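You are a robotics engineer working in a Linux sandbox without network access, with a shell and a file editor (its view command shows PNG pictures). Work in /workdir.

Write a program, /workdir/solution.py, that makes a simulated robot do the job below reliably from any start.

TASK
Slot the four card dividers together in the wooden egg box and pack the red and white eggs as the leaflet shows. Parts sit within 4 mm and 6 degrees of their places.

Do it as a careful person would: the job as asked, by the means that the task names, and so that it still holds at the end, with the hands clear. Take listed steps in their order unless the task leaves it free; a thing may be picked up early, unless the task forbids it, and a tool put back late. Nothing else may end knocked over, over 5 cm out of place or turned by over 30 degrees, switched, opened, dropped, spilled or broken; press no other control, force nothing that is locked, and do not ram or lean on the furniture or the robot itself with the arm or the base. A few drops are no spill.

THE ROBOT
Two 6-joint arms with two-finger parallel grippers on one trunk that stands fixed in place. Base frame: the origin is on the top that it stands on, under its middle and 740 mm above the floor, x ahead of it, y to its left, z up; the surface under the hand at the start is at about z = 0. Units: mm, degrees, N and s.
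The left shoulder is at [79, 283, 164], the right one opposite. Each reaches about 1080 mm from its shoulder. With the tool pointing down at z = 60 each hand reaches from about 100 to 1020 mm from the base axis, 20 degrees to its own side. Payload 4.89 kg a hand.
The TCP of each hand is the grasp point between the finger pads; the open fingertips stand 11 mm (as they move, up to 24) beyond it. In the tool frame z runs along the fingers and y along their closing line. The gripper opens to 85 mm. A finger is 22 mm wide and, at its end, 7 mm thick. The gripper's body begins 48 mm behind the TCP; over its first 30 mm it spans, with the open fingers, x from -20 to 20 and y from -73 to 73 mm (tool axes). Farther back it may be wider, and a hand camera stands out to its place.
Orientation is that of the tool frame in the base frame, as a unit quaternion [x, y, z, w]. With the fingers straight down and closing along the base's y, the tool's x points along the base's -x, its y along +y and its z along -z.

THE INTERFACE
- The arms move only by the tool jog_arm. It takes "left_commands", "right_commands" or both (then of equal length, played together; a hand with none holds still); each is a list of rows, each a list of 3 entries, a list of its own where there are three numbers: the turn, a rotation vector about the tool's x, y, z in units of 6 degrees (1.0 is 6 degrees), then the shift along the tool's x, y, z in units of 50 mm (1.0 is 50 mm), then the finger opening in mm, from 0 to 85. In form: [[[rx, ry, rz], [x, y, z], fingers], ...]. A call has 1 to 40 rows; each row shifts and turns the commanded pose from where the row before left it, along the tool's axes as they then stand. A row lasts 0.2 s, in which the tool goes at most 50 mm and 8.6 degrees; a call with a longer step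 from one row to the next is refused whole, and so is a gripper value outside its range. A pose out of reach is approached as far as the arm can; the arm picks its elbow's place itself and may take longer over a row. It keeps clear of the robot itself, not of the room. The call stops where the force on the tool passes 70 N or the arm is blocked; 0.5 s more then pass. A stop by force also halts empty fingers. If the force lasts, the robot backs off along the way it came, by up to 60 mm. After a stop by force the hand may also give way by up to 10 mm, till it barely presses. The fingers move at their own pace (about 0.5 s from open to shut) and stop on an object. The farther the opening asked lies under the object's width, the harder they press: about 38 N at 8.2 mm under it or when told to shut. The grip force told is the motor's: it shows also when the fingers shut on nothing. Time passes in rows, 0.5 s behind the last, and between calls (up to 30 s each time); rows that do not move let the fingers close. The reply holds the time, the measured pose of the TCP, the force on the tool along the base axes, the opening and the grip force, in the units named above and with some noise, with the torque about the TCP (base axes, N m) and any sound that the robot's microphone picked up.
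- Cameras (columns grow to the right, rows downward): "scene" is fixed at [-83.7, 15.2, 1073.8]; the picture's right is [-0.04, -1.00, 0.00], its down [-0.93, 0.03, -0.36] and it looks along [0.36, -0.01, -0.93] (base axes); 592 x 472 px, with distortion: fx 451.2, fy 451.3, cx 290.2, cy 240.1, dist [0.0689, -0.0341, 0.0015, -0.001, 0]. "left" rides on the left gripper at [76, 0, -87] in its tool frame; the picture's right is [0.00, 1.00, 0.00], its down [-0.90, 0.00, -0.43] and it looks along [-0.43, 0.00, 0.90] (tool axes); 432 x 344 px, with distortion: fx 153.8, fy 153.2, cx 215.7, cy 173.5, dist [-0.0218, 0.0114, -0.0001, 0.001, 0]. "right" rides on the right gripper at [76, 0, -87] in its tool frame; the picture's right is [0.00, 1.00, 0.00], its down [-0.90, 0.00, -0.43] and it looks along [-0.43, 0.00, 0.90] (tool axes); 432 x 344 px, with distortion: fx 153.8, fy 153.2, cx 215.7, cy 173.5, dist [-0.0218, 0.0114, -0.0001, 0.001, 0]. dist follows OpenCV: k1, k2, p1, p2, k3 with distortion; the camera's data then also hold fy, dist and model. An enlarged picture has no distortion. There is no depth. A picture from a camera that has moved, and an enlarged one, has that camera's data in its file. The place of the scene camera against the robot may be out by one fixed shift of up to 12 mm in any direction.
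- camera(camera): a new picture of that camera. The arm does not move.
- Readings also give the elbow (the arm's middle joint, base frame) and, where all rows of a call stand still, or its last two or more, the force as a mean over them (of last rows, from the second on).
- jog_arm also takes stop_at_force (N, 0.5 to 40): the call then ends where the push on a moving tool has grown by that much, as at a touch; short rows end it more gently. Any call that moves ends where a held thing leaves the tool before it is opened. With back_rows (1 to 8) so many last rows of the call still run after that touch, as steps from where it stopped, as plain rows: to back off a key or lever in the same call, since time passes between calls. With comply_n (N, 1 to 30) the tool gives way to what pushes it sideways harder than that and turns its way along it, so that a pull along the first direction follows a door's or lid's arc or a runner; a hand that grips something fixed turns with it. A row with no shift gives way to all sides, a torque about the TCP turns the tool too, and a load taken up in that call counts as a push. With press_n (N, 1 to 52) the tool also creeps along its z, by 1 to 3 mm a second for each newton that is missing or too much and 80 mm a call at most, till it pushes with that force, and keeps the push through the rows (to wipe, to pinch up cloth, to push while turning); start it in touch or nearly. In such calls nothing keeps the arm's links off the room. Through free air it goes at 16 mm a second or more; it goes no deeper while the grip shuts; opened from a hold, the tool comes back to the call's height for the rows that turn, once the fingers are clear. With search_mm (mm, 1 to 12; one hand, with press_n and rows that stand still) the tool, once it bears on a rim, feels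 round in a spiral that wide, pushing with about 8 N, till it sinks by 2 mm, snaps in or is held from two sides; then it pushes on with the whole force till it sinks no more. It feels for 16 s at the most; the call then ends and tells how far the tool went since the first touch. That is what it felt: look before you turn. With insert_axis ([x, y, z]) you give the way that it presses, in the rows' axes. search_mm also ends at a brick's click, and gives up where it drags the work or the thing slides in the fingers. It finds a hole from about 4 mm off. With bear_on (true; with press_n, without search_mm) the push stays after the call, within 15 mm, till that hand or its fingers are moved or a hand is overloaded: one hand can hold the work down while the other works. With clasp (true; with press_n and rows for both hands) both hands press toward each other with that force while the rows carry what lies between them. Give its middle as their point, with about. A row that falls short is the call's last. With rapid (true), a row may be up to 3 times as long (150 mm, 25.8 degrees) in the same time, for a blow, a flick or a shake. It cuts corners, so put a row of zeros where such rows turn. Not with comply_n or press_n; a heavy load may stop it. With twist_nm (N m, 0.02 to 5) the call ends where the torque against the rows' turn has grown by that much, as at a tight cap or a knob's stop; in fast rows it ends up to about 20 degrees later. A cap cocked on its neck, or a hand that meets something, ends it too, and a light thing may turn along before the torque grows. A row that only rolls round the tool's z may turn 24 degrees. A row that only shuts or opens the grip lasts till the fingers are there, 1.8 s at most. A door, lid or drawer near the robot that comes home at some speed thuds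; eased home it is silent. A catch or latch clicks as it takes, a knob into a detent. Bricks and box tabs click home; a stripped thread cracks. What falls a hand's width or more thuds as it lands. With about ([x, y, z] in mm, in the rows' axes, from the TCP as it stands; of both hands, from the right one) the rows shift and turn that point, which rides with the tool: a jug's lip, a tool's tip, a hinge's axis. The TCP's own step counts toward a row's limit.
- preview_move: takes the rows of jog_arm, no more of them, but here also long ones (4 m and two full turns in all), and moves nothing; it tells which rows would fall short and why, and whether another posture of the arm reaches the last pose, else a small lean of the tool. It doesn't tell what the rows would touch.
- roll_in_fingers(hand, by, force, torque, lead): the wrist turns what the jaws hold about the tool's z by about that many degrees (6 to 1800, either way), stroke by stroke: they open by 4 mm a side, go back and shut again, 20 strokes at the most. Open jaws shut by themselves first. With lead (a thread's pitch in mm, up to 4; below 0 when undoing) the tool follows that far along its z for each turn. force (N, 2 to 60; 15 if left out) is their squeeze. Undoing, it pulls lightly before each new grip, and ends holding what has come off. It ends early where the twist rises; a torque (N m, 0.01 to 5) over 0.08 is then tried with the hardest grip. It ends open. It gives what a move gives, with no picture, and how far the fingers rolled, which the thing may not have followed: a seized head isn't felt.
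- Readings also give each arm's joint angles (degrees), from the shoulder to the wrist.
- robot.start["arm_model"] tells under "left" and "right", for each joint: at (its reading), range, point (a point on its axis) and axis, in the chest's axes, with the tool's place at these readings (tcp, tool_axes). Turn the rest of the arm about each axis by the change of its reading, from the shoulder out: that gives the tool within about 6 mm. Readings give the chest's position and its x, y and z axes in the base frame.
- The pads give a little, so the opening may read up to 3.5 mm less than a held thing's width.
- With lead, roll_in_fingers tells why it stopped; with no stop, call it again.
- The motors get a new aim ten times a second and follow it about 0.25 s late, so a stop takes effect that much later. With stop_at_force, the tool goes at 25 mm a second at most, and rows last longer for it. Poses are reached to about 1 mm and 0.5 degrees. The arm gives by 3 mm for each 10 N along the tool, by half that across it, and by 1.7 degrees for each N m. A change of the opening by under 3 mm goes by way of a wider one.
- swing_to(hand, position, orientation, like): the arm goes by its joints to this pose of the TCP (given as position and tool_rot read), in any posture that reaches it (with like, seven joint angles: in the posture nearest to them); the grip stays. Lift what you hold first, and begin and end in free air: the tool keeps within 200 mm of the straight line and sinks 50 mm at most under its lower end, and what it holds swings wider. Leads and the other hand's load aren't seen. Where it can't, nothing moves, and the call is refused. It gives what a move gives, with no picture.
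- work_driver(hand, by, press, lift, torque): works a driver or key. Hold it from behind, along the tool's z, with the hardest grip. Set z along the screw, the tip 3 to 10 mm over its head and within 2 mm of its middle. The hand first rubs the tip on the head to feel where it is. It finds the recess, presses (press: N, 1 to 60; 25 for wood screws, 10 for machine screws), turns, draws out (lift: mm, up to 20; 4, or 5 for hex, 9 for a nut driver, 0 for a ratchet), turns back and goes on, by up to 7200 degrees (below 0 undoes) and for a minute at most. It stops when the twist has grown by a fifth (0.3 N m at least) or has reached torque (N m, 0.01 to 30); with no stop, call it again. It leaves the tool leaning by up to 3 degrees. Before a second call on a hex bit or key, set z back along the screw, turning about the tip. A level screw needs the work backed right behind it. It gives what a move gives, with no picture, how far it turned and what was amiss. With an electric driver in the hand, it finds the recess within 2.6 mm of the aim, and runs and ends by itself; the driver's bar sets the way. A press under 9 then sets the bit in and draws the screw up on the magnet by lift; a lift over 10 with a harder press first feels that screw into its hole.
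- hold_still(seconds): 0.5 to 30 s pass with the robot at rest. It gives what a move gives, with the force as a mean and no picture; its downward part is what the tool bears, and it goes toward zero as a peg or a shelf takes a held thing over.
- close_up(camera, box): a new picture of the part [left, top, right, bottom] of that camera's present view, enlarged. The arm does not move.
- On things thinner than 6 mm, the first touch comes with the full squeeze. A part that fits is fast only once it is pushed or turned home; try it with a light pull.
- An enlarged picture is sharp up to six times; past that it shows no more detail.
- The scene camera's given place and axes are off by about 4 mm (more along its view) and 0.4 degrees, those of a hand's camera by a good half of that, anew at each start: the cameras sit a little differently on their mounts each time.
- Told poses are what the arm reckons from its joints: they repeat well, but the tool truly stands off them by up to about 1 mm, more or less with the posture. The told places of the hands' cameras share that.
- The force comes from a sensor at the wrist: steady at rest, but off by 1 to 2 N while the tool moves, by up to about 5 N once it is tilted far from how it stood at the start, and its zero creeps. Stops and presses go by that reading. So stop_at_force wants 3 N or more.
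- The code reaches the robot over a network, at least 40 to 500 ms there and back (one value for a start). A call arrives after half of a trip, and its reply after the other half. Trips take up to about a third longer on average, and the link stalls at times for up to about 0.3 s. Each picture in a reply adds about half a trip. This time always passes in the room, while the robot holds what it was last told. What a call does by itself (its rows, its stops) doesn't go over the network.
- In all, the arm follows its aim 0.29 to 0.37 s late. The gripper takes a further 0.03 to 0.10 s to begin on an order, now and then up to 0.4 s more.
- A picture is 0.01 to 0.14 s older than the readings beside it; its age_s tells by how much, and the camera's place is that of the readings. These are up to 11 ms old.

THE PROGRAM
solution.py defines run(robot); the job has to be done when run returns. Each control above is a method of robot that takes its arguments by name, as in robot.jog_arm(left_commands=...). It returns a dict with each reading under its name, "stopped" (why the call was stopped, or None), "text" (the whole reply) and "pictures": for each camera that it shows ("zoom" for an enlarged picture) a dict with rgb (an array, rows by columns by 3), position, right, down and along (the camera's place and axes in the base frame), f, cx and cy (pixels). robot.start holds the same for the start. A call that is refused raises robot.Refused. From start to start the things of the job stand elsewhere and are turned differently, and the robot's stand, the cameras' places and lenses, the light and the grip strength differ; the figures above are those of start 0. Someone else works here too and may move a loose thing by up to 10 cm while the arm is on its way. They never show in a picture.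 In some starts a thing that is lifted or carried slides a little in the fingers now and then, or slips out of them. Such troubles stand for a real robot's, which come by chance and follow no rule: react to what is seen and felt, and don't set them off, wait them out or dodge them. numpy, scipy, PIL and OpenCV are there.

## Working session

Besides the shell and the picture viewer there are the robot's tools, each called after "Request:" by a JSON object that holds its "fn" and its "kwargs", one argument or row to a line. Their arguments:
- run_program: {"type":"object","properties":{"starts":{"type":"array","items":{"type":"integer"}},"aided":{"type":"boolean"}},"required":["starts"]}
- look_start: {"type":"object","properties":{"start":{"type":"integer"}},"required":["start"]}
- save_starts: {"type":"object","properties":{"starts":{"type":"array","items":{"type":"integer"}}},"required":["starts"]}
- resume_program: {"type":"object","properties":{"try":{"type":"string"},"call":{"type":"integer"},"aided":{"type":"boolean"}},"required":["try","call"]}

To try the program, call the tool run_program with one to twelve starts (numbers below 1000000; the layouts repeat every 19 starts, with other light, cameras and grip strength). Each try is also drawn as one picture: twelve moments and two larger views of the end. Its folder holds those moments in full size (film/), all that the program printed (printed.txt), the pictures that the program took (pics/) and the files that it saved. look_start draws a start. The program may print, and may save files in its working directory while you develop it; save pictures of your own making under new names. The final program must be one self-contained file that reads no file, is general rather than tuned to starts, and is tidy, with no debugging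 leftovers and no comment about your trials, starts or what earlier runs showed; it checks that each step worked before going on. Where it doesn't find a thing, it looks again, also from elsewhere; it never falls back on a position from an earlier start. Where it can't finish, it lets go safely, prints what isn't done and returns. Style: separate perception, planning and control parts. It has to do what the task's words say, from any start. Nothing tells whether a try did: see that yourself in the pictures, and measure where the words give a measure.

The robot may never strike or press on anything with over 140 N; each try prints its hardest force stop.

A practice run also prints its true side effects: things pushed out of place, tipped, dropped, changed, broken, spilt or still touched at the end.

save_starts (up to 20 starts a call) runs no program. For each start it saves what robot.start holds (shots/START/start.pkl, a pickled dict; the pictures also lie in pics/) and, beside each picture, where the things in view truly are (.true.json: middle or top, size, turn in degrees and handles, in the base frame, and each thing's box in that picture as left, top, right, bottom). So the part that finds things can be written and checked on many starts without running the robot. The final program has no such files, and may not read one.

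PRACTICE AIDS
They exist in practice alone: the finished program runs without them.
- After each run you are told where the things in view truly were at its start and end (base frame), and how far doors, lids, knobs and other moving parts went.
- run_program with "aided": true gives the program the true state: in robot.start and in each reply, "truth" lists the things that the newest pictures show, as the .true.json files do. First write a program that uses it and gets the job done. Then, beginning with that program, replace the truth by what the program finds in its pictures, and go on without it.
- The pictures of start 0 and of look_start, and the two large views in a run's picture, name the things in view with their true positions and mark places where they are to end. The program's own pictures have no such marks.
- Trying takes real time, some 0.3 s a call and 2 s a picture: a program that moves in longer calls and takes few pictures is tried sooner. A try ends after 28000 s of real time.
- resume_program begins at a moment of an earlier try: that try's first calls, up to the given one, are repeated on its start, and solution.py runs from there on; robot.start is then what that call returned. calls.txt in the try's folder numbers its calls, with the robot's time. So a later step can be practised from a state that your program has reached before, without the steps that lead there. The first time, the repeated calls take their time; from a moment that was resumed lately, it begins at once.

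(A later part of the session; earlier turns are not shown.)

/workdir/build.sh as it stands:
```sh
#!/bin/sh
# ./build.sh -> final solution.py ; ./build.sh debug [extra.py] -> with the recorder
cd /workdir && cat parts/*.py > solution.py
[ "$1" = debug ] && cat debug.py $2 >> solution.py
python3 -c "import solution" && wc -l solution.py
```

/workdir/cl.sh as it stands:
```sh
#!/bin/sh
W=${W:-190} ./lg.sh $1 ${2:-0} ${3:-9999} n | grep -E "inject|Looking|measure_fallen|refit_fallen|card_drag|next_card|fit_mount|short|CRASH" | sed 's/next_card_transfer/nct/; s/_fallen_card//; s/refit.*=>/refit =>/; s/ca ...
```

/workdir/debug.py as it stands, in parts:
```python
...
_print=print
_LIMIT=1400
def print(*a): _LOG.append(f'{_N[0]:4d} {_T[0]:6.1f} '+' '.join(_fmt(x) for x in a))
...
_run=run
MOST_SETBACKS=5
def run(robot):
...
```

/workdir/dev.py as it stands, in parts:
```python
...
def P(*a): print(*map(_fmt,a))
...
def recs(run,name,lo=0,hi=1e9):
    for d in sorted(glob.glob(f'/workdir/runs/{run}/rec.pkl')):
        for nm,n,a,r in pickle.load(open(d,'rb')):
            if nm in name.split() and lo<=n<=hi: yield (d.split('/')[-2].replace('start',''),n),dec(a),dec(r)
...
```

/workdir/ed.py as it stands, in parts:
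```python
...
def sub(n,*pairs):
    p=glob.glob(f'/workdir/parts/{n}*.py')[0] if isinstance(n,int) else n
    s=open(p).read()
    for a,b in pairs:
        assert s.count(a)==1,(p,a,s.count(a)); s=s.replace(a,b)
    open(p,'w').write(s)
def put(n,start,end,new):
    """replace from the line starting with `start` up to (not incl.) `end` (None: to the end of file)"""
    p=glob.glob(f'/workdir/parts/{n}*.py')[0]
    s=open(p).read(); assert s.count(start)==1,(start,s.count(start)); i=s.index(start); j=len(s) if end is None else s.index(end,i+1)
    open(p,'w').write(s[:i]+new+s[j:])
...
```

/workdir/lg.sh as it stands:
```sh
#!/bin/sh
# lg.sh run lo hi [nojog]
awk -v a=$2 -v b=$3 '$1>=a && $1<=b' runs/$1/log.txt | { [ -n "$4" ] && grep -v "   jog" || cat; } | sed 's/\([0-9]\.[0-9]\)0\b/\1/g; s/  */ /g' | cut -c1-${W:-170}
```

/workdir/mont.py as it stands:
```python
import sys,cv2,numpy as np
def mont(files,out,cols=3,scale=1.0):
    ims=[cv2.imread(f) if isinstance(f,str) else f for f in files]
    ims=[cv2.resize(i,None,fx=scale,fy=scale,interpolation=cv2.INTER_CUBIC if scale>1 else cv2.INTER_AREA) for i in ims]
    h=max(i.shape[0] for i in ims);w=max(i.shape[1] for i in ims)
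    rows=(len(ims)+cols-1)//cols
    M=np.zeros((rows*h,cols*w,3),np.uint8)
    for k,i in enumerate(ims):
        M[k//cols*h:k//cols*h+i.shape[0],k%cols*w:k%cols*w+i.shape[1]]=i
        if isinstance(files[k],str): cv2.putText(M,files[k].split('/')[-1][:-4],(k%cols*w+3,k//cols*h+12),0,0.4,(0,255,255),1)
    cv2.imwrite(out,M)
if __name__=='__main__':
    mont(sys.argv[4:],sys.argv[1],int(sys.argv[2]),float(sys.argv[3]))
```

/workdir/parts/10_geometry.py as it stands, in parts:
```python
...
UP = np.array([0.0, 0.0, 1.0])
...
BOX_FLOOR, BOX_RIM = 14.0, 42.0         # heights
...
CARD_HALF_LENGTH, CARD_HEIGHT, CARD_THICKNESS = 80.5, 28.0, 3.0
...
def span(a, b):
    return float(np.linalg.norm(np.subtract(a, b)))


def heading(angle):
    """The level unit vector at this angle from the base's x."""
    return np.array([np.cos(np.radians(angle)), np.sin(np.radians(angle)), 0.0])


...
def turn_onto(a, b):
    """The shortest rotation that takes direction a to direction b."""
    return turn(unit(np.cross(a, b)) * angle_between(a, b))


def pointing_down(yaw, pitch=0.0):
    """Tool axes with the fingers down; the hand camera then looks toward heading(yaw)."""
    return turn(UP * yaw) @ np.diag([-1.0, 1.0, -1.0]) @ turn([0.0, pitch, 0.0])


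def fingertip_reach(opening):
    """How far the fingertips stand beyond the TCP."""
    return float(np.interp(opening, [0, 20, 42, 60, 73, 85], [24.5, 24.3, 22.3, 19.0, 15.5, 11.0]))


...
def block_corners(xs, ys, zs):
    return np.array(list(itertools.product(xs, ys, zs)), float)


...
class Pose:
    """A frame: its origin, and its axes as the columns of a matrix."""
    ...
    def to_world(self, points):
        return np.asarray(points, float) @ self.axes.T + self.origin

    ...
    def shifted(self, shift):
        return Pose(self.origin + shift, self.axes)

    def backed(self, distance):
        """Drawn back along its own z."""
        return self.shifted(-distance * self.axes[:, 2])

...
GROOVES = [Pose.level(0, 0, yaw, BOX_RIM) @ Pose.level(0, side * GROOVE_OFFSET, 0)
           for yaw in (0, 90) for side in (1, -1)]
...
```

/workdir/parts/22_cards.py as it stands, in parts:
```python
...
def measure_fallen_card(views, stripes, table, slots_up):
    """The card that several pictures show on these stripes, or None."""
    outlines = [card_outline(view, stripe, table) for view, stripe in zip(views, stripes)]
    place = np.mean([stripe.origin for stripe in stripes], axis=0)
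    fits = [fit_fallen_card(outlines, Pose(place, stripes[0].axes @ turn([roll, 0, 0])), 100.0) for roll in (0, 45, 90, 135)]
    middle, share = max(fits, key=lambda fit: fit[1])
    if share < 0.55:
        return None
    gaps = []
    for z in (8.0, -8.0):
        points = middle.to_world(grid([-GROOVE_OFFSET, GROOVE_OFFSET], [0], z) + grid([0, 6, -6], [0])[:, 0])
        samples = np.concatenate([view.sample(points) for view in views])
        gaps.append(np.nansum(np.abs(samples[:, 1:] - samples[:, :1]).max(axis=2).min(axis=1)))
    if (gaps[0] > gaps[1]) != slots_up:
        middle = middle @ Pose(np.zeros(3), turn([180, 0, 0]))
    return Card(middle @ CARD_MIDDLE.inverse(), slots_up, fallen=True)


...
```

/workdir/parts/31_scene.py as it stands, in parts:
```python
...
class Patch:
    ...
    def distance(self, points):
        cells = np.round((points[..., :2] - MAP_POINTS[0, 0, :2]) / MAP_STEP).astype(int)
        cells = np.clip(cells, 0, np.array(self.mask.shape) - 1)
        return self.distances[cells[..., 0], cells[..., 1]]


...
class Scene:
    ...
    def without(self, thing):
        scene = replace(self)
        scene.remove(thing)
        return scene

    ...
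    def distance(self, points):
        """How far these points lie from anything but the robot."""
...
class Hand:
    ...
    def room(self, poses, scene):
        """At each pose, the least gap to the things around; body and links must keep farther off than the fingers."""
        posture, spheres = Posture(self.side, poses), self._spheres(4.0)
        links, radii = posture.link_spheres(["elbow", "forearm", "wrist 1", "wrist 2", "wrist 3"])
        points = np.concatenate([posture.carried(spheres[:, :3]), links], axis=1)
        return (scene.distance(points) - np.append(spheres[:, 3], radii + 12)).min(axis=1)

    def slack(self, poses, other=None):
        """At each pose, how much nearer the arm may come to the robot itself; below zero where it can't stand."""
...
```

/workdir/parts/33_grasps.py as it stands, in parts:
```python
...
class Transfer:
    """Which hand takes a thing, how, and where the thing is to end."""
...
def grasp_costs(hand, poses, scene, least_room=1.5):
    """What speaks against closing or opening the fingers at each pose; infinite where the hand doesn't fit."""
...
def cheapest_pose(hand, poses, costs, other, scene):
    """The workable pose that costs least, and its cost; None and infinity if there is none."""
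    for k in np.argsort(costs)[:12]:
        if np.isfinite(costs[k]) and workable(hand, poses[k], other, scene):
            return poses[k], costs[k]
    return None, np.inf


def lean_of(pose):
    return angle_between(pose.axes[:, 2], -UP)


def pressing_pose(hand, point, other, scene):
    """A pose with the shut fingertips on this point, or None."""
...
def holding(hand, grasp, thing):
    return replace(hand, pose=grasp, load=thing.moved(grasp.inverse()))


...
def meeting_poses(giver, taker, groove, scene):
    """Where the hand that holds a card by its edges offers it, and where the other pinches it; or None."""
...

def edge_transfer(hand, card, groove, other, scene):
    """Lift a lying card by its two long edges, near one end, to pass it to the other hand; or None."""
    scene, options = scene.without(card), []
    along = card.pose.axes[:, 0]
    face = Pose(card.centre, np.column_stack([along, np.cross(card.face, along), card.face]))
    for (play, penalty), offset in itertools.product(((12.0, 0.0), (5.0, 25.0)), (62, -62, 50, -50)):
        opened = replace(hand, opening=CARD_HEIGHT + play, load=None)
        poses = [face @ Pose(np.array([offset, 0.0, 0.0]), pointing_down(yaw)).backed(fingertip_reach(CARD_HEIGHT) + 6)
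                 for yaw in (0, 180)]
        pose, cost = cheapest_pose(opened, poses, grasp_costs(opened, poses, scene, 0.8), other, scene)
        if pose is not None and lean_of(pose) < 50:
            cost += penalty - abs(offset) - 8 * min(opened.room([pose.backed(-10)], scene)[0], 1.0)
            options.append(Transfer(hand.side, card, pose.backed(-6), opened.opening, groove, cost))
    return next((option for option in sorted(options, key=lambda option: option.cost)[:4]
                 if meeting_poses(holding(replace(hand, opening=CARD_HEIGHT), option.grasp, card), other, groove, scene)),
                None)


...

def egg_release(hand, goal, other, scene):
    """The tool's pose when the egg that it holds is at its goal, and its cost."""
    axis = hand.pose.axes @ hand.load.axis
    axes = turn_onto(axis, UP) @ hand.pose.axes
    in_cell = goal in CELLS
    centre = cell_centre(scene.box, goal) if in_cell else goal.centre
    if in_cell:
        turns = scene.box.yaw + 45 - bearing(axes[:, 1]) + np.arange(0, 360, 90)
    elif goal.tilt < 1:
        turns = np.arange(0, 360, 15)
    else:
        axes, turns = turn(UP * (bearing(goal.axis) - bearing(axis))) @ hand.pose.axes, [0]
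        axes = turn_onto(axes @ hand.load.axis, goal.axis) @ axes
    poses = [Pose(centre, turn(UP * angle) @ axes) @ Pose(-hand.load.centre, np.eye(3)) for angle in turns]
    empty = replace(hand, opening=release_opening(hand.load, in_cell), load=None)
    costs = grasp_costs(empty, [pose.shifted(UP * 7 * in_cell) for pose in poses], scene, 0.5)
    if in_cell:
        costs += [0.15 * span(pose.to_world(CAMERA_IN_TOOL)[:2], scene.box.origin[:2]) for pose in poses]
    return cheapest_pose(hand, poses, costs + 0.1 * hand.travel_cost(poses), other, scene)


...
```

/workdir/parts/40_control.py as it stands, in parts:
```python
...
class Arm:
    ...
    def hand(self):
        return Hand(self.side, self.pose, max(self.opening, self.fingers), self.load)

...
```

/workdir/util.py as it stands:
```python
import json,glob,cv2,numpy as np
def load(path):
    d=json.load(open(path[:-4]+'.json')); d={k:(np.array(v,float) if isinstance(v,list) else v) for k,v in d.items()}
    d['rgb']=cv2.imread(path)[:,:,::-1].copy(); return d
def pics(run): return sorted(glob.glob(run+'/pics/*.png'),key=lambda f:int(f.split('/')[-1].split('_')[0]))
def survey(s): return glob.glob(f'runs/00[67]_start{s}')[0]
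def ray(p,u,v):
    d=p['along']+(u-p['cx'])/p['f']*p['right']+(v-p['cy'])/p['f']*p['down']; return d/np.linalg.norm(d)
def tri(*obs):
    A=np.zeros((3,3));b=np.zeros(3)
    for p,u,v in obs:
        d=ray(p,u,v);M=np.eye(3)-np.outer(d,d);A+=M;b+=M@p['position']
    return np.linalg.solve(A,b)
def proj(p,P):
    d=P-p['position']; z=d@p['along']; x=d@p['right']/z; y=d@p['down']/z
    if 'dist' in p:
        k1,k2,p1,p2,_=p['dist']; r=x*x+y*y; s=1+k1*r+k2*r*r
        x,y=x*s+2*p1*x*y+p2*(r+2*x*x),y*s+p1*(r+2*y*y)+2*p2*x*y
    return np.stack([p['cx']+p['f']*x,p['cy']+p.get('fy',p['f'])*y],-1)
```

```bash
cd /workdir && ./cl.sh 017_start9 200 420 | head -50; cat tmp/x.py
```

```text
 211 309.3 short 2.45 [-79.8 -0.4 2.8 80.1 -0.2 2.1]
 216 315.4 nct => left D g<[282. 311.2 46.5] y-84.9> o20 -> <[-26. 0. 42.] y90.0> c16
 230 342.8 Looking again: laid.
 260 375.5 measure => D c[378.9 484.7 1.8] pitch-0 top91
 260 375.5 nct => left D c[378.9 484.7 1.8] pitch-0 top91 g<[414.9 434.3 25.7] y-54.9 l1> o40 -> <[-26. 0. 42.] y90.0> c-32
 263 380.3 refit => <[389.8 493.5 1.5] y125.1 l89>
 270 393.9 Looking again: the fingers closed on nothing.
 299 423.5 measure => D c[473.4 496.3 1.8] pitch0 top91
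 299 423.5 nct => None
 299 423.5 card_drag => (<[475. 490.2 28.3] y105.0 l15>, [18.5 16.8 0. ])
 331 472.0 measure => D c[479.6 502.5 1.8] pitch-0 top93
 331 472.0 nct => None
 331 472.0 card_drag => (<[481.2 496.4 28.4] y105.0 l15>, [44. 9.3 0. ])
 380 542.7 measure => D c[506.7 509.9 0.8] pitch-0 top91
 380 542.7 nct => None
 380 542.7 card_drag => (<[506.7 497.7 27.6] y90.0 l30>, [18.7 16.5 0. ])

# injected card drops
_rng=np.random.default_rng()
_DROP={'left':2,'armed':None}
_pick0=Job._pick
def _pick1(self,arm,transfer,w,s):
    _pick0(self,arm,transfer,w,s)
    if isinstance(transfer.thing,Card) and not transfer.thing.fallen and (_rng.random()<0.7 or len(self.scene.filled)>1): _DROP['armed']=_rng.uniform(0.15,1.0)
Job._pick=_pick1
_get=_Robot.__getattr__
def _get1(s,name):
    f=_get(s,name)
    def call(**k):
        key='left_commands' if 'left_commands' in k else 'right_commands'
        if name=='jog_arm' and _DROP['armed'] and len(k[key])>7 and k[key][0][2]<1:
            rows=k[key]; i=min(int(_DROP['armed']*len(rows)),len(rows)-2); _DROP['armed']=None
            for r in rows[i:]: r[2]=9.0
            print('!! inject',i,len(rows)); f(**k); return f(**{key:[[[0,0,0],[0,0,0],0.0]]})
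        return f(**k)
    return call
_Robot.__getattr__=_get1
def _stop(self): raise RuntimeError('cards done')
Job.take_egg=_stop
MOST_SETBACKS=8; _LIMIT=750

# lay cards flat on the table, or drop them
_pick2=Job._pick
_CNT=[0]
def _pick3(self,arm,transfer,w,s):
    _pick2(self,arm,transfer,w,s)
    if isinstance(transfer.thing,Card) and not transfer.thing.fallen:
        _CNT[0]+=1
        if _CNT[0]%2:
            _DROP['armed']=None
            spots=free_spots(self.scene,arm.pose.origin); _rng.shuffle(spots)
            fs=globals()['free_spots']; globals()['free_spots']=lambda *a:sorted(spots,key=lambda s:span(s,arm.pose.origin)>260)
            release=table_release(arm.hand,self.arms.other(arm).hand,self.scene); globals()['free_spots']=fs
            self.arms.travel(arm,release.shifted(UP*80),[release]); arm.feel(release,3.5,5.); arm.set_fingers(16)
            if _rng.random()<0.8: arm.withdraw(arm.pose.axes[:,1]*22*_rng.choice([-1,1])+UP*8)
            arm.withdraw(UP*60); print('!! laid',release); raise Setback('laid')
Job._pick=_pick3
_tb.format_exc=lambda f=_tb.format_exc: f()[-12:-1] if 'cards done' in f() else f()
MOST_SETBACKS=12; _LIMIT=1000
```

```bash
cd /workdir && W=200 ./lg.sh 017_start9 260 272; echo; W=200 ./lg.sh 017_start2 118 129; echo;  W=200 ./lg.sh 017_start2 278 288; ./cl.sh 017_start9 380 900 | head -30
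```

```text
 260 375.5 spot_fallen_card 115 => <[386.6 481.3 20. ] y124.0>
 260 375.5 measure_fallen_card => card<[390.3 492.7 1.5] y125.1 l89>D c[378.9 484.7 1.8] pitch-0 top91
 260 375.5 # take_card
 260 375.5 next_card_transfer => left card<[390.3 492.7 1.5] y125.1 l89>D c[378.9 484.7 1.8] pitch-0 top91 g<[414.9 434.3 25.7] y-54.9 l1> o40 -> <[-26. 0. 42.] y90.0> c-32
 262 380.3 jog l 13 (415.7, 435.5, 80.6) F (-0.2, -0.1, 0.4) M (0.0, -0.04, -0.02) 40.0 0.0 
 263 380.3 refit_fallen_card card<[390.3 492.7 1.5] y125.1 l89>D c[378.9 484.7 1.8] pitch-0 top91 => <[389.8 493.5 1.5] y125.1 l89>
 264 382.1 jog l 2 (415.5, 436.3, 70.6) F (-0.6, -0.4, -0.4) M (0.04, -0.09, -0.01) 40.0 0.0 
 265 386.6 jog l 19 3.5 (415.0, 435.7, 23.1) F (-0.3, -0.5, 0.8) M (0.04, -0.06, -0.01) 40.0 0.1 STOP
 266 387.9 jog l 2 (415.0, 435.7, 23.1) F (-0.2, -0.4, 0.5) M (0.02, -0.04, -0.01) 40.0 0.0 
 267 389.3 jog l 1 (415.1, 436.1, 24.4) F (0.7, 0.4, 2.4) M (0.06, -0.06, 0.0) 25.2 0.8 
 268 390.4 jog l 1 (415.1, 436.1, 24.4) F (0.8, 0.3, 2.4) M (0.08, -0.04, -0.01) 25.2 0.8 
 269 391.6 jog l 1 (414.2, 435.9, 23.5) F (0.3, -0.4, -0.2) M (0.02, 0.04, -0.01) 40.0 0.0 
 270 393.9 jog l 7 (415.6, 436.1, 70.9) F (-0.1, -0.4, -0.4) M (0.04, -0.02, -0.03) 40.0 0.0 
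 270 393.9 Looking again: the fingers closed on nothing.
 270 393.9 # survey
 272 399.3 jog l 21 (450.3, 341.6, 430.0) F (-0.4, -0.2, -0.8) M (0.01, -0.06, -0.03) 40.0 0.1 

 119 142.6 jog l 17 (491.0, 378.6, 79.7) F (0.1, -0.4, -0.1) M (0.04, 0.01, 0.02) 40.0 0.0 
 120 142.6 refit_fallen_card card<[519.8 433.2 0.1] y55.1 l85>U c[531.3 425.2 1.3] pitch-0 top95 => <[520.2 433.4 0.1] y55.0 l85>
 121 144.0 jog l 2 (491.1, 378.7, 70.1) F (-0.2, 0.0, -0.1) M (-0.01, -0.03, 0.02) 40.0 0.0 
 122 148.2 jog l 19 3.5 (495.0, 376.6, 24.4) F (0.4, -0.8, 0.4) M (0.08, 0.06, 0.0) 40.0 0.1 STOP
 123 149.4 jog l 2 (495.0, 376.6, 24.5) F (0.1, -0.7, 0.1) M (0.07, 0.03, 0.0) 40.0 0.0 
 124 150.6 jog l 1 (494.8, 376.6, 24.9) F (0.2, -0.1, 2.7) M (0.0, 0.07, -0.01) 24.8 0.4 
 125 151.6 jog l 1 (494.8, 376.6, 24.9) F (0.3, -0.3, 2.6) M (0.03, 0.02, 0.0) 24.8 0.5 
 126 152.7 jog l 1 (494.6, 376.5, 24.6) F (0.0, -0.3, -0.2) M (0.03, 0.01, 0.0) 40.0 0.1 
 127 154.9 jog l 7 (491.7, 377.9, 69.9) F (0.3, -0.6, 0.4) M (0.08, 0.06, 0.0) 40.0 0.1 
 127 154.9 Looking again: the fingers closed on nothing.
 127 154.9 # survey
 129 158.3 jog l 12 (449.4, 339.2, 430.4) F (0.1, -0.5, -0.7) M (0.05, 0.01, -0.01) 40.0 0.1 

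 278 353.3 jog l 19 (446.9, 168.2, 80.1) F (0.7, -0.6, -0.4) M (0.05, 0.11, 0.02) 32.8 0.0 
 279 353.3 refit_fallen_card card<[412.4 207.5 2.4] y115.1 l91>D c[425. 213.4 2.3] pitch0 top89 => <[412.6 208.1 2.4] y115.0 l91>
 280 354.7 jog l 2 (447.0, 168.7, 71.1) F (0.4, -0.9, -0.5) M (0.11, 0.05, 0.01) 32.8 0.0 
 281 358.6 jog l 19 3.5 (447.1, 169.0, 26.7) F (0.8, 0.0, -0.7) M (0.07, 0.05, 0.02) 32.8 0.0 STOP
 282 359.8 jog l 2 (447.2, 168.3, 27.3) F (1.3, -0.2, -0.8) M (0.09, 0.11, 0.02) 32.8 0.0 
 283 361.0 jog l 1 (447.3, 168.4, 27.3) F (0.7, -1.1, -0.9) M (0.15, 0.1, 0.01) 24.8 0.2 
 284 361.9 jog l 1 (447.2, 168.4, 27.3) F (0.5, -1.3, -0.5) M (0.17, 0.08, 0.02) 24.8 0.1 
 285 363.1 jog l 1 (447.2, 168.4, 27.3) F (0.4, -1.2, -0.4) M (0.16, 0.06, 0.01) 32.8 0.1 
 286 365.3 jog l 7 (446.1, 169.4, 70.0) F (0.3, -0.7, -0.8) M (0.08, 0.05, 0.0) 32.8 0.0 
 286 365.3 Looking again: the fingers closed on nothing.
 286 365.3 # survey
 288 370.3 jog l 20 (447.6, 341.2, 429.3) F (0.3, -1.1, -1.3) M (0.14, 0.04, 0.01) 32.8 0.0 
 380 542.7 measure => D c[506.7 509.9 0.8] pitch-0 top91
 380 542.7 nct => None
 380 542.7 card_drag => (<[506.7 497.7 27.6] y90.0 l30>, [18.7 16.5 0. ])
 430 613.8 measure => D c[507.6 511.4 1.7] pitch-0 top91
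 430 613.8 nct => None
 430 613.8 card_drag => (<[507.6 499.2 28.4] y90.0 l30>, [ 8. 23.7 0. ])
 482 688.6 measure => D c[508.6 514.5 1.4] pitch-0 top93
 482 688.6 nct => None
 482 688.6 card_drag => (<[508.6 502.2 28.2] y90.0 l30>, [33.8 29.7 0. ])
 534 765.6 measure => D c[511.5 517.5 0.5] pitch-0 top91
 534 765.6 nct => None
 534 765.6 card_drag => (<[511.5 505.3 27.2] y90.0 l30>, [18.8 16.5 0. ])
 585 846.4 measure => D c[512.6 518.8 0.8] pitch-0 top92
 585 846.4 nct => None
 585 846.4 card_drag => (<[512.6 506.5 27.5] y90.0 l30>, [18.9 16.4 0. ])
 657 943.1 measure => D c[280. 52.8 98. ] pitch-0 top168
 657 943.1 nct => None
 657 943.1 card_drag => (<[280. 52.8 132.1] y180.0>, [ 21.3 -13.1 0. ])
 701 1007.6 !! CRASH ", line 2226, in survey
```

```bash
cd /workdir && cat parts/31_scene.py parts/32_routes.py
```

```text
# =============================================================================
# Planning: what stands where, and how much room a hand has
# =============================================================================

SIDE_LIMIT = 612.0          # the arms stay to the right of this y
UNSEEN_HEIGHT = 300.0       # before the first look, anything may stand this high
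RACK_HALF_SIZE, CLOTH_HEIGHT = (95.0, 24.0), 66.0


def prism_distance(sideways, upward):
    """Signed distance from an upright prism, given the distances from its side and its top."""
    return np.hypot(np.maximum(sideways, 0), np.maximum(upward, 0)) + np.minimum(np.maximum(sideways, upward), 0)


class Patch:
    """A region of the table."""

    def __init__(self, mask=np.zeros(MAP_POINTS.shape[:2], bool)):
        self.mask = mask
        self.distances = np.full(mask.shape, 1000.0)
        if mask.any():
            self.distances = (ndimage.distance_transform_edt(~mask) - ndimage.distance_transform_edt(mask)) * MAP_STEP

    def distance(self, points):
        cells = np.round((points[..., :2] - MAP_POINTS[0, 0, :2]) / MAP_STEP).astype(int)
        cells = np.clip(cells, 0, np.array(self.mask.shape) - 1)
        return self.distances[cells[..., 0], cells[..., 1]]


@dataclass
class Scene:
    leaflet: Pose = None
    plan: dict = None                               # cell -> colour
    box: Pose = None
    tray: Patch = field(default_factory=Patch)
    cloth: Patch = field(default_factory=Patch)
    rack: list = field(default_factory=list)        # the poses that cards have in it
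    cards: list = field(default_factory=list)       # those not yet in the box
    filled: list = field(default_factory=list)      # the grooves that hold a card
    eggs: list = field(default_factory=list)        # loose and packed
    failed: list = field(default_factory=list)      # tool poses at which taking or setting down didn't work

    def remove(self, thing):
        self.eggs = [egg for egg in self.eggs if egg is not thing]
        self.cards = [card for card in self.cards if card is not thing]

    def without(self, thing):
        scene = replace(self)
        scene.remove(thing)
        return scene

    def missing_cards(self):
        """For each card that hasn't been found, whether its slots belong on top."""
        found = [card.slots_up for card in self.cards] + [groove in GROOVES[:2] for groove in self.filled]
        return ([True] * (2 - found.count(True)) + [False] * (2 - found.count(False)))[:len(GROOVES) - len(found)]

    def eggs_missing(self):
        colours = [egg.colour for egg in self.eggs]
        return any(colours.count(colour) < list(self.plan.values()).count(colour) for colour in ("red", "white"))

    def all_cards(self):
        return self.cards + [Card(self.box @ groove, groove in GROOVES[:2]) for groove in self.filled]

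    def groove_of(self, card):
        """The groove in which this card sits as it should, or None."""
        for groove in GROOVES[:2] if card.slots_up else GROOVES[2:]:
            ends = (self.box @ groove).to_local(card.pose.to_world([[-70, 0, 0], [70, 0, 0]]))
            if groove not in self.filled and np.abs(np.abs(ends) - [70, 0, 0]).max() < 3:
                return groove
        return None

    def left_to_do(self):
        cells = CELLS if self.box is None or self.plan is None else self.open_cells()
        return f"{len(GROOVES) - len(self.filled)} dividers and {len(cells)} eggs are not in their places"

    def in_box(self, point):
        return bool(np.abs(self.box.to_local(point)[:2]).max() < BOX_OUTER)

    def behind_box(self, point, eye):
        """Whether the box may hide part of a thing that lies beside it."""
        thing, eye = self.box.to_local([point, eye])
        wall = np.abs(thing[:2]).argmax()
        return thing[2] < BOX_RIM and abs(thing[wall]) > BOX_OUTER > eye[wall] * np.sign(thing[wall])

    def move_box(self, box):
        """Take the box's new place, along with what lies in it."""
        if self.box is not None:
            box = Pose(box.origin, turn(UP * (self.box.yaw + wrap(box.yaw - self.box.yaw, 90))))
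            self.eggs = [egg.moved(box @ self.box.inverse()) if self.in_box(egg.centre) else egg for egg in self.eggs]
        self.box = box

    def support(self, point):
        """The height of what an egg rests on here."""
        if self.in_box(point):
            return self.box.origin[2] + BOX_FLOOR
        if any((np.abs(slot.to_local(point)[:2]) < RACK_HALF_SIZE).all() for slot in self.rack):
            return RACK_HEIGHT
        return TRAY_PLATE if self.tray.distance(point) < 0 else 0.0

    def cell_of(self, egg):
        """The cell in which this egg sits as the leaflet shows, or None."""
        for cell in CELLS:
            offset = egg.centre - cell_centre(self.box, cell)
            if self.plan[cell] == egg.colour and egg.tilt < 5 and np.hypot(*offset[:2]) < 3 and abs(offset[2]) < 5:
                return cell
        return None

    def loose_eggs(self):
        return [egg for egg in self.eggs if self.cell_of(egg) is None]

    def open_cells(self):
        packed = [self.cell_of(egg) for egg in self.eggs]
        return [cell for cell in CELLS if cell not in packed]

    def distance(self, points):
        """How far these points lie from anything but the robot."""
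        if self.leaflet is None:
            return points[..., 2] - UNSEEN_HEIGHT
        sheet = sheet_frame(self.leaflet).to_local(points)
        beyond = np.stack([sheet[..., 2], np.abs(sheet[..., 1]) - LEAFLET_WIDTH / 2,
                           points[..., 2] - LEAFLET_LENGTH * np.cos(np.radians(LEAFLET_LEAN))])
        back_wall = self.leaflet.origin[0] + LEAFLET_DEPTH + 20 - points[..., 0]
        distance = np.minimum.reduce([points[..., 2], beyond.max(axis=0) - 5, back_wall, SIDE_LIMIT - points[..., 1]])
        low = points[..., 2] < 150
        distance[low] = np.minimum(distance[low], self.distance_from_things(points[low]))
        return distance

    def distance_from_things(self, points):
        heights = points[:, 2]
        cloth = self.cloth.distance(points)
        parts = [prism_distance(self.tray.distance(points) + 8, heights - TRAY_CUPS),
                 prism_distance(cloth, heights - np.clip(25 - cloth, 25, CLOTH_HEIGHT))]
        if self.box is not None:
            out = np.abs(self.box.to_local(points)[:, :2]).max(axis=1)
            parts.append(prism_distance(out - BOX_OUTER, heights - BOX_FLOOR))
            parts.append(prism_distance(np.maximum(out - BOX_OUTER, BOX_INNER - out), heights - BOX_RIM))
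        parts += [block_distance(card.pose.to_local(points), CARD_MIDDLE.origin, CARD_HALF_SIZE)
                  for card in self.all_cards()]
        parts += [block_distance(slot.to_local(points), -UP * RACK_CARD_TOP, [*RACK_HALF_SIZE, RACK_HEIGHT])
                  for slot in self.rack]
        for egg in self.eggs:
            spheres = egg.spheres[::3]
            parts.append((cdist(points, spheres[:, :3]) - spheres[:, 3]).min(axis=1))
        return np.minimum.reduce(parts)


@dataclass(frozen=True, eq=False)
class Hand:
    """An arm as planning sees it; its load is an egg or a card in the tool's frame."""
    side: str
    pose: Pose
    opening: float
    load: object = None

    @property
    def posture(self):
        return Posture(self.side, [self.pose])

    def _spheres(self, body_margin):
        parts = [finger_spheres(self.opening), hand_spheres(self.opening) + [0, 0, 0, body_margin]]
        return np.concatenate(parts + ([] if self.load is None else [self.load.spheres]))

    def room(self, poses, scene):
        """At each pose, the least gap to the things around; body and links must keep farther off than the fingers."""
        posture, spheres = Posture(self.side, poses), self._spheres(4.0)
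        links, radii = posture.link_spheres(["elbow", "forearm", "wrist 1", "wrist 2", "wrist 3"])
        points = np.concatenate([posture.carried(spheres[:, :3]), links], axis=1)
        return (scene.distance(points) - np.append(spheres[:, 3], radii + 12)).min(axis=1)

    def slack(self, poses, other=None):
        """At each pose, how much nearer the arm may come to the robot itself; below zero where it can't stand."""
        posture, spheres = Posture(self.side, poses), self._spheres(0.0)
        spheres = spheres[(spheres[:, 3] > 1) | (spheres[:, 2] > fingertip_reach(self.opening) - 2)]
        hand = posture.carried(spheres[:, :3]), spheres[:, 3]
        wrist = posture.link_spheres(["wrist 1", "wrist 2", "wrist 3"])
        links = posture.link_spheres(["shoulder", "upper arm", "elbow", "forearm"])
        trunk = ["foot", "column", "shoulder", "upper arm"]
        gaps = [posture.distance(hand[0], trunk + ["forearm"]) - hand[1] - 27,
                posture.distance(wrist[0], trunk) - wrist[1] - 27]
        gaps += [post_distance(points) - radii - margin for (points, radii), margin in ((hand, 10), (wrist, 20), (links, 20))]
        if other is not None:
            second, frame = other.posture, other.pose
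            for points, radii in (hand, wrist, links):
                gripper = block_distance(frame.to_local(points), [20, 0, -65], [80, 75, 105])
                gaps.append(np.minimum(second.distance(points), gripper) - radii - 27)
        return np.where(posture.in_range, np.concatenate(gaps, axis=1).min(axis=1), -1000.0)

    def travel_cost(self, poses):
        """The largest joint turn that each pose takes from here."""
        return np.abs(Posture(self.side, poses).joints - self.posture.joints).max(axis=1)


# =============================================================================
# Planning: routes and viewpoints
# =============================================================================

TRAVEL_ROOM = 12.0          # kept from all things on the way
TRAVEL_HEIGHT = 76.0        # fingers and load cross the table above any loose egg
SURVEY_HEIGHT = 440.0


def parking_places(side):
    """Poses in which an idle hand may wait; the outer ones swing its shoulder off the table."""
    if side == "left":
        return [Pose(np.array(place), pointing_down(0)) for place in ([450.0, 340, 430], [400.0, 335, 560])]
    places = ([450.0, -470, 430], [330.0, -720, 380], [150.0, -790, 380], [420.0, -330, 560])
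    return [Pose(np.array(place), pointing_down(bearing(place - SHOULDER))) for place in places]


def straight(start, goal):
    count = int(max(span(start.origin, goal.origin) / 12, np.linalg.norm(start.turn_to(goal)) / 5)) + 1
    return [start.toward(goal, (k + 1) / count) for k in range(count)]


def by_joints(side, start, goal):
    ends = Posture(side, [start, goal]).joints
    count = int((np.abs(ends[1] - ends[0]) / [1.5, 1.5, 2, 3, 3, 5]).max()) + 1
    return [tool_pose(side, joints) for joints in np.linspace(*ends, count + 1)[1:]]


def routes(hand, goal, other, scene):
    """Clear paths to the goal, the simplest first: up, across and down."""
    least_slack = min(0.0, hand.slack([hand.pose], other)[0] - 2)
    outermost = np.concatenate([finger_spheres(hand.opening)] + ([] if hand.load is None else [hand.load.spheres]))

    def reachable(path):
        smooth = (np.abs(np.diff(Posture(hand.side, path).joints, axis=0)) < 20).all()
        return smooth and hand.slack(path, other).min() >= least_slack

    def open_way(path):
        lowest = (Posture(hand.side, path).carried(outermost[:, :3])[..., 2] - outermost[:, 3]).min()
        return lowest > TRAVEL_HEIGHT and reachable(path) and hand.room(path, scene).min() > TRAVEL_ROOM

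    def climbs_along(pose, direction):
        least_room = min(hand.room([pose], scene)[0], 2.0) - 2.0
        found = []
        for lift in (0, 20, 45, 70, 95, 150, 230, 330):
            path = [pose] + straight(pose, pose.shifted(direction * lift))
            if lift and (path[-1].origin[2] > 500 or not reachable(path) or hand.room(path, scene).min() < least_room):
                break
            if open_way(path[-1:]):
                found.append(path)
        return found

    def climbs(pose):
        """Straight ways from a pose up to where there is room to travel, slanting only if they must."""
        directions = [UP] + [UP + slant * heading(angle) for slant in (0.3, 0.8) for angle in range(0, 360, 45)]
        return next(filter(None, (climbs_along(pose, direction) for direction in directions)), [])

    pairs = sorted(itertools.product(climbs(hand.pose), climbs(goal)), key=lambda pair: len(pair[0]) + len(pair[1]))
    for up, down in pairs:
        for across in (straight(up[-1], down[-1]), by_joints(hand.side, up[-1], down[-1])):
            if open_way(up[-1:] + across):
                yield up + across + down[::-1]

    chance = np.random.default_rng(0)
    for _ in range(150 if pairs else 0):
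        up, down = pairs[chance.integers(len(pairs))]
        middle = Posture(hand.side, [up[-1], down[-1]]).joints.mean(axis=0)
        via = tool_pose(hand.side, middle + chance.normal(0, [20, 20, 25, 25, 15, 40]))
        if open_way([via]):
            across = by_joints(hand.side, up[-1], via) + by_joints(hand.side, via, down[-1])
            if open_way(across):
                yield up + across + down[::-1]


def viewpoints(hand, target, height, wanted, scene):
    """Poses with the tool this high and its camera over the target: first the near ones that show the wanted points."""
    offsets = (0.0, -0.2 * height, 0.3 * height, 0.6 * height)
    poses = [Pose(np.append(target[:2], height) + (offset + 30) * heading(yaw), pointing_down(yaw))
             for offset in offsets for yaw in range(-180, 180, 15)]
    usable = (hand.slack(poses) > 5) & (hand.room(poses, scene) > TRAVEL_ROOM)
    costs = hand.travel_cost(poses) + 400 * np.repeat(np.abs(offsets), 24) / height
    for point in wanted:
        costs += [3 * max(-10 - pose.to_local(point)[0], 0) for pose in poses]
    return [poses[k] for k in np.argsort(costs) if usable[k]]


def calibration_poses(hand, scene):
    """Poses over the box that differ in their turn about the tool and in their height."""
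    poses = [Pose(np.append(scene.box.origin[:2], 115.0), pointing_down(yaw)) for yaw in range(-180, 180, 10)]
    high = [pose.shifted(UP * 150) for pose in poses]
    usable = np.flatnonzero((hand.slack(poses) > 0) & (hand.slack(high) > 0) & (hand.room(poses, scene) > TRAVEL_ROOM))
    if not len(usable):
        return []
    rolls = Posture(hand.side, poses).joints[usable, 5]
    first, middle, last = (usable[np.abs(rolls - roll).argmin()] for roll in (-70, 20, 110))
    return [high[first], poses[first], poses[middle], poses[last], high[last]]
```

```bash
cd /workdir && cat ed.py && cat dev.py && ./cl.sh 017_start2 100 340 | grep -E "measure|Looking"
```

```text
import glob
def sub(n,*pairs):
    p=glob.glob(f'/workdir/parts/{n}*.py')[0] if isinstance(n,int) else n
    s=open(p).read()
    for a,b in pairs:
        assert s.count(a)==1,(p,a,s.count(a)); s=s.replace(a,b)
    open(p,'w').write(s)
def put(n,start,end,new):
    """replace from the line starting with `start` up to (not incl.) `end` (None: to the end of file)"""
    p=glob.glob(f'/workdir/parts/{n}*.py')[0]
    s=open(p).read(); assert s.count(start)==1,(start,s.count(start)); i=s.index(start); j=len(s) if end is None else s.index(end,i+1)
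    open(p,'w').write(s[:i]+new+s[j:])
def add(n,new):
    p=glob.glob(f'/workdir/parts/{n}*.py')[0]; open(p,'a').write(new)
import glob,time
for f in sorted(glob.glob('/workdir/parts/*.py')): exec(compile(open(f).read(),f,'exec'))
from util import load,pics,survey
from mont import mont
import json
np.set_printoptions(precision=2,suppress=True,linewidth=200)
_a=np.radians(25.4)
M0=Pose(CAMERA_IN_TOOL,np.array([[0,1,0],[-np.cos(_a),0,-np.sin(_a)],[-np.sin(_a),0,np.cos(_a)]]).T)
def vload(f,opening=85):
    p=load(f); cam=Pose(p['position'],np.array([p['right'],p['down'],p['along']]).T)
    v=View(p,cam@M0.inverse(),M0,opening); return v
def img(v): return np.clip(np.nan_to_num(np.exp(v.logs)-8),0,255).astype(np.uint8)[:,:,::-1].copy()
def poly(im,v,P,c=(0,255,0),closed=True):
    uv=v.project(P)
    if np.isfinite(uv).all(): cv2.polylines(im,[np.round(uv*16).astype(np.int32)],closed,c,1,cv2.LINE_AA,4)
def drawbox(im,v,b,c=(0,255,0)):
    for h in (BOX_INNER,BOX_OUTER): poly(im,v,b.to_world([[h,h,42],[h,-h,42],[-h,-h,42],[-h,h,42]]),c)
def drawegg(im,v,e,o=None,c=(0,255,0)):
    _,basis=_across_sight(v,e.centre); spokes=np.stack([np.cos(OUTLINE_ANGLES),np.sin(OUTLINE_ANGLES)],-1)@basis; r=np.full(60,24.)
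    for _ in range(5): r-=Outline(v.camera.origin,unit(e.centre+spokes*r[:,None]-v.camera.origin),0,0).misfit(e.centre,e.axis)
    poly(im,v,e.centre+spokes*r[:,None],c); poly(im,v,np.array([e.centre,e.centre+29*e.axis]),c)
    if o is not None:
        for uv in v.project(o.origin+o.rays*200): cv2.circle(im,tuple(np.round(uv).astype(int)),1,(255,0,0),-1)
import pickle,sys,os
exec(open('/workdir/debug.py').read().split('def _fmt(x):')[1].split('_memo={}')[0].join(['def _fmt(x):','']))
np.set_printoptions(precision=1,suppress=True,linewidth=200)
def P(*a): print(*map(_fmt,a))
def dec(x):
    if isinstance(x,(list,tuple)): return type(x)(map(dec,x))
    if isinstance(x,dict) and '_t' in x:
        t=x['_t']
        if t=='View':
            pic={**x['picture'],'rgb':cv2.imdecode(x['picture']['rgb'],-1)}; tool=dec(x['tool'])
            v=View(pic,tool,tool.inverse()@dec(x['camera']),x['opening']); v.logs[cv2.imdecode(x['mask'],-1)>0]=np.nan; v._n=x['n']; v.truth=x['truth']; v.raw=pic['rgb'][:,:,::-1].copy(); v.pic=pic; return v
        if t=='Patch': return Patch(cv2.imdecode(x['mask'],-1)>0)
        if t=='groove': return GROOVES[x['k']]
        return globals()[t](**{k:dec(v) for k,v in x.items() if k!='_t' and k in globals()[t].__dataclass_fields__})
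    return x
def recs(run,name,lo=0,hi=1e9):
    for d in sorted(glob.glob(f'/workdir/runs/{run}/rec.pkl')):
        for nm,n,a,r in pickle.load(open(d,'rb')):
            if nm in name.split() and lo<=n<=hi: yield (d.split('/')[-2].replace('start',''),n),dec(a),dec(r)
def label(im,t): cv2.putText(im,str(t),(3,16),0,0.55,(255,255,255),1,cv2.LINE_AA); return im
def true_egg(v,c):
    T=[t for t in (v.truth or []) if 'ed egg' in t['name'] and span(t['centre'],c)<25]
    return min(T,key=lambda t:span(t['centre'],c)) if T else None
 117 137.4 measure => U c[531.3 425.2 1.3] pitch-0 top95
 127 154.9 Looking again: the fingers closed on nothing.
 159 181.4 measure => U c[533.7 423.9 2.3] pitch-0 top94
 208 268.2 Looking again: the left hand has lost what it held.
 235 295.2 measure => U c[301. 102.5 30.5] pitch0 top0
 249 321.8 Looking again: laid.
 276 347.7 measure => D c[425. 213.4 2.3] pitch0 top89
 286 365.3 Looking again: the fingers closed on nothing.
 313 390.7 measure => D c[425.1 213.6 1.6] pitch0 top90
 323 407.0 Looking again: the fingers closed on nothing.
```

```bash
cd /workdir && W=200 ./lg.sh 017_start2 313 365 | grep -v spot_ | cut -c1-175 | head -60
```

```text
 313 390.7 measure_fallen_card => card<[412.4 207.7 1.6] y115.1 l90>D c[425.1 213.6 1.6] pitch0 top90
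 313 390.7 # take_card
 313 390.7 next_card_transfer => left card<[412.4 207.7 1.6] y115.1 l90>D c[425.1 213.6 1.6] pitch0 top90 g<[446.2 168.3 25.2] y115.1> o33 -> <[-26. 0. 42.] y90.0> c63
 315 395.1 jog l 13 (446.0, 168.2, 80.5) F (-0.2, -0.7, -0.8) M (0.08, -0.02, 0.03) 32.8 0.0 
 316 395.1 refit_fallen_card card<[412.4 207.7 1.6] y115.1 l90>D c[425.1 213.6 1.6] pitch0 top90 => <[412.8 207.6 1.6] y115.0 l90>
 317 396.5 jog l 2 (446.0, 168.1, 70.0) F (0.3, -0.6, -0.3) M (0.06, 0.04, 0.03) 32.8 0.1 
 318 400.3 jog l 19 3.5 (446.8, 168.4, 26.7) F (-0.3, -0.2, -0.2) M (0.06, -0.03, 0.0) 32.8 0.1 STOP
 319 401.5 jog l 2 (446.8, 168.4, 26.7) F (-0.1, -0.4, 0.1) M (0.06, -0.02, 0.02) 32.8 0.0 
 320 402.7 jog l 1 (446.8, 168.3, 26.7) F (-0.1, -0.4, -0.4) M (0.04, -0.02, 0.01) 24.8 0.1 
 321 403.6 jog l 1 (446.8, 168.3, 26.7) F (0.0, -0.3, -0.3) M (0.03, -0.01, 0.02) 24.8 0.1 
 322 404.8 jog l 1 (446.8, 168.3, 26.7) F (0.1, -0.5, -0.4) M (0.04, 0.02, 0.02) 32.8 0.0 
 323 407.0 jog l 7 (446.0, 167.9, 70.5) F (0.4, -0.6, -1.2) M (0.06, 0.07, 0.0) 32.8 0.1 
 323 407.0 Looking again: the fingers closed on nothing.
 323 407.0 # survey
 325 410.6 jog l 13 (448.6, 339.2, 429.9) F (0.4, -0.2, -1.5) M (0.02, 0.04, 0.01) 32.8 0.1 
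 326 410.6 search_box => <[325.3 94.1 0. ] y-23.0>
 327 410.6 measure_egg W[433. 165. 26.] t0 0.0 => None
 328 410.6 measure_egg W[400. 237. 26.] t0 0.0 => None
 330 414.6 jog l 8 (339.6, 198.8, 439.6) F (0.4, -0.1, -1.0) M (0.01, 0.07, 0.01) 32.8 0.0 
 331 414.6 search_box => <[322. 92.8 0. ] y-23.0>
 332 414.6 measure_egg W[ 284.4 -305.4 30.1] t0 0.0 => W[ 284.8 -305.7 30.2] t0
 333 414.6 measure_egg W[ 212.3 -284.6 30.2] t0 0.0 => W[ 212.6 -285. 30.3] t0
 334 414.6 measure_egg W[ 142.2 -240.8 30.2] t0 0.0 => W[ 142.5 -241.2 30.3] t0
 335 414.6 measure_egg W[ 343. -102. 26.] t0 4.0 => None
 336 414.6 measure_egg W[ 274. -171. 26.] t0 4.0 => None
 337 414.6 measure_egg W[ 343. -171. 26.] t0 4.0 => None
 338 414.6 measure_egg W[403. 243. 26.] t0 0.0 => None
 339 414.6 measure_egg W[433. 180. 26.] t0 0.0 => None
 340 414.6 measure_egg W[ 340. -225. 26.] t0 4.0 => None
 341 414.6 measure_egg W[ 274. -225. 26.] t0 4.0 => None
 344 424.9 jog l 17 (334.0, 143.9, 169.6) F (0.7, -0.7, -0.4) M (0.07, 0.09, 0.02) 32.8 0.1 
 347 429.0 jog l 14 (523.0, 227.3, 170.0) F (0.2, -0.9, -0.8) M (0.1, 0.03, 0.01) 32.8 0.0 
 350 431.9 jog l 8 (449.2, 207.5, 169.5) F (1.1, -0.4, -0.8) M (0.05, 0.16, 0.01) 32.8 0.1 
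 351 431.9 measure_fallen_card => card<[412.3 207.4 1.5] y115.1 l90>D c[425. 213.3 1.7] pitch0 top90
 351 431.9 # take_card
 351 431.9 next_card_transfer => None
 351 431.9 # drag_card
 351 431.9 card_drag => (<[425. 213.3 26.2] y180.0>, [ 10.6 -22.6 0. ])
 353 435.5 jog l 7 (424.3, 214.0, 56.9) F (0.1, -0.4, 0.3) M (0.03, 0.01, 0.02) 0.0 29.6 
 354 438.9 jog l 24 4.0 (424.7, 213.8, 26.6) F (0.2, 0.2, 0.2) M (-0.04, 0.0, 0.01) 0.0 27.4 STOP
 355 442.2 jog l 13 (435.5, 191.4, 26.6) F (-1.5, 0.8, 2.8) M (0.04, 0.0, 0.03) 0.0 26.7 
 356 444.4 jog l 7 (434.9, 191.5, 75.5) F (0.4, -0.8, -1.1) M (0.11, 0.06, 0.01) 0.0 29.8 
 356 444.4 # survey
 358 448.0 jog l 13 (449.7, 341.7, 428.6) F (0.2, -0.9, -1.1) M (0.11, 0.02, 0.02) 0.0 29.9 
 359 448.0 search_box => <[325.3 94.1 0. ] y-23.0>
 360 448.0 measure_egg W[406. 228. 26.] t0 0.0 => None
 361 448.0 measure_egg W[451. 135. 26.] t0 0.0 => None
 362 448.0 measure_egg W[433. 165. 26.] t0 0.0 => None
 364 452.2 jog l 8 (340.2, 201.1, 438.9) F (0.0, -0.3, -0.9) M (0.03, 0.01, 0.02) 0.0 30.1 
 365 452.2 search_box => <[322. 92.8 0. ] y-23.0>
```

```bash
cd /workdir && cat > t1.py <<'EOF'
from ed import *
sub(22,("""    if share < 0.55:
        return None
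    gaps = []
""","""    if share < 0.55 or middle.origin[2] > 2 * BOX_RIM:
        return None
    if middle.origin[2] < CARD_THICKNESS:
        middle = Pose(middle.origin, turn_onto(middle.axes[:, 1], UP * middle.axes[2, 1]) @ middle.axes)
    gaps = []
"""))
put(33,"def edge_transfer(","def egg_release(",'''def edge_grasps(card, offset):
    """The two poses in which the fingertips straddle a lying card this far from its middle, a little above it."""
    along = card.pose.axes[:, 0]
    face = Pose(card.centre + offset * along, np.column_stack([along, np.cross(card.face, along), card.face]))
    return [face @ Pose(np.zeros(3), pointing_down(yaw)).backed(fingertip_reach(CARD_HEIGHT) + 6) for yaw in (0, 180)]


def edge_transfer(hand, card, groove, other, scene):
    """Lift a lying card by its two long edges, near one end, to pass it to the other hand; or None."""
    scene, options = scene.without(card), []
    for (play, penalty), offset in itertools.product(((12.0, 0.0), (5.0, 25.0)), (62, -62, 50, -50)):
        opened, poses = replace(hand, opening=CARD_HEIGHT + play, load=None), edge_grasps(card, offset)
        pose, cost = cheapest_pose(opened, poses, grasp_costs(opened, poses, scene, 0.8), other, scene)
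        if pose is not None and lean_of(pose) < 50:
            cost += penalty - abs(offset) - 8 * min(opened.room([pose.backed(-10)], scene)[0], 1.0)
            options.append(Transfer(hand.side, card, pose.backed(-6), opened.opening, groove, cost))
    for option in sorted(options, key=lambda option: option.cost)[:4]:
        if meeting_poses(holding(replace(hand, opening=CARD_HEIGHT), option.grasp, card), other, groove, scene):
            return option
    return None


def card_drag(hand, card, other, scene):
    """The fingertips' pose on a fallen card and a shift that gives it more room and lays it flatter; or None."""
    scene, options = scene.without(card), []
    pose = pressing_pose(hand, card.centre + UP * 12 * (1 - card.face[2]), other, scene)
    if pose is None:
        return None
    body = card.pose.to_world(block_corners(np.linspace(-80, 80, 41), [0], [0, -14, -CARD_HEIGHT])) + UP * 3
    fingers = card.pose.to_world(block_corners([-60, 60], [0], [6, -CARD_HEIGHT - 6])) + UP * 14
    shut, opened = replace(hand, opening=0.0), replace(hand, opening=CARD_HEIGHT + 12)
    for angle, length in itertools.product(range(0, 360, 30), (25, 45, 65, 100)):
        shift = length * heading(card.pose.yaw + angle)
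        sweep = np.linspace(0, 1, 12)[:, None] * shift
        rubbing = np.maximum(1.5 - scene.distance(body + sweep[:, None]), 0).sum(axis=1)
        path = [pose.shifted(step + UP * 5) for step in sweep]
        if shut.room(path, scene).min() > 1 and hand.slack(path).min() > 0:
            above = [grasp.shifted(shift + UP * 60) for offset in (62, -62) for grasp in edge_grasps(card, offset)]
            arm_room = np.clip(np.minimum(opened.room(above, scene), opened.slack(above)).max(), -60, 25)
            finger_room = np.minimum(scene.distance(fingers + shift), 14).reshape(2, 2).min(axis=1).max()
            flatter = 0.4 * min(shift @ card.face, 20)
            options.append((finger_room + 0.4 * arm_room + flatter - 0.3 * rubbing.mean() - 0.01 * length, shift))
    return (pose, max(options, key=lambda option: option[0])[1]) if options else None


''')
EOF
python3 t1.py && cat > t1.py <<'EOF'
from dev import *
for k,a,r in recs('01[5-7]_start*','card_drag'):
    t=time.time(); d=card_drag(*a); hand,card,other,scene=a
    if d is None: P(k,'none',r); continue
    moved=replace(card,pose=card.pose.shifted(d[1])); sc=replace(scene,cards=[c for c in scene.cards if span(c.centre,card.centre)>1]+[moved])
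    g=[g for g in GROOVES if g not in sc.filled][0]
    tr=edge_transfer(hand,moved,g,other,sc) or edge_transfer(other,moved,g,hand,sc)
    P(k,card.centre,r and r[1],'->',d[1],tr is not None,time.time()-t)
EOF
python3 t1.py
```

```text
(017_10, 214) [194.6 224.9  17.7] [-11.  -22.4   0. ] -> [-83.  -55.7   0. ] True 0.72
(017_10, 254) [190.7 211.8  18.1] [ 14.  -20.7   0. ] -> [ 14.  -20.7   0. ] True 0.58
(017_10, 295) [194.  206.4  18.5] [-22.5  10.9   0. ] -> [ 14.  -20.7   0. ] True 0.58
(017_2, 351) [425.  213.3   1.7] [ 10.6 -22.6   0. ] -> [ 10.6 -22.6   0. ] True 0.73
(017_9, 299) [473.4 496.3   1.8] [18.5 16.8  0. ] -> [-48.1 -43.7   0. ] True 0.65
(017_9, 331) [479.6 502.5   1.8] [44.   9.3  0. ] -> [-48.4 -43.4   0. ] True 0.64
(017_9, 380) [506.7 509.9   0.8] [18.7 16.5  0. ] -> [-75.  -66.1   0. ] True 0.64
(017_9, 430) [507.6 511.4   1.7] [ 8.  23.7  0. ] -> [-75.1 -66.    0. ] True 0.64
(017_9, 482) [508.6 514.5   1.4] [33.8 29.7  0. ] -> [-75.2 -65.9   0. ] True 0.64
(017_9, 534) [511.5 517.5   0.5] [18.8 16.5  0. ] -> [-75.3 -65.8   0. ] True 0.64
(017_9, 585) [512.6 518.8   0.8] [18.9 16.4  0. ] -> [-75.4 -65.7   0. ] True 0.63
(017_9, 657) none (<[280.   52.8 132.1] y180.0>, [ 21.3 -13.1   0. ])
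```

```bash
cd /workdir && sed -i 's/^MOST_SETBACKS=5/MOST_SETBACKS=12/; s/^_LIMIT=1400/_LIMIT=1800/' debug.py && ./build.sh debug
```

```text
2605 solution.py
```

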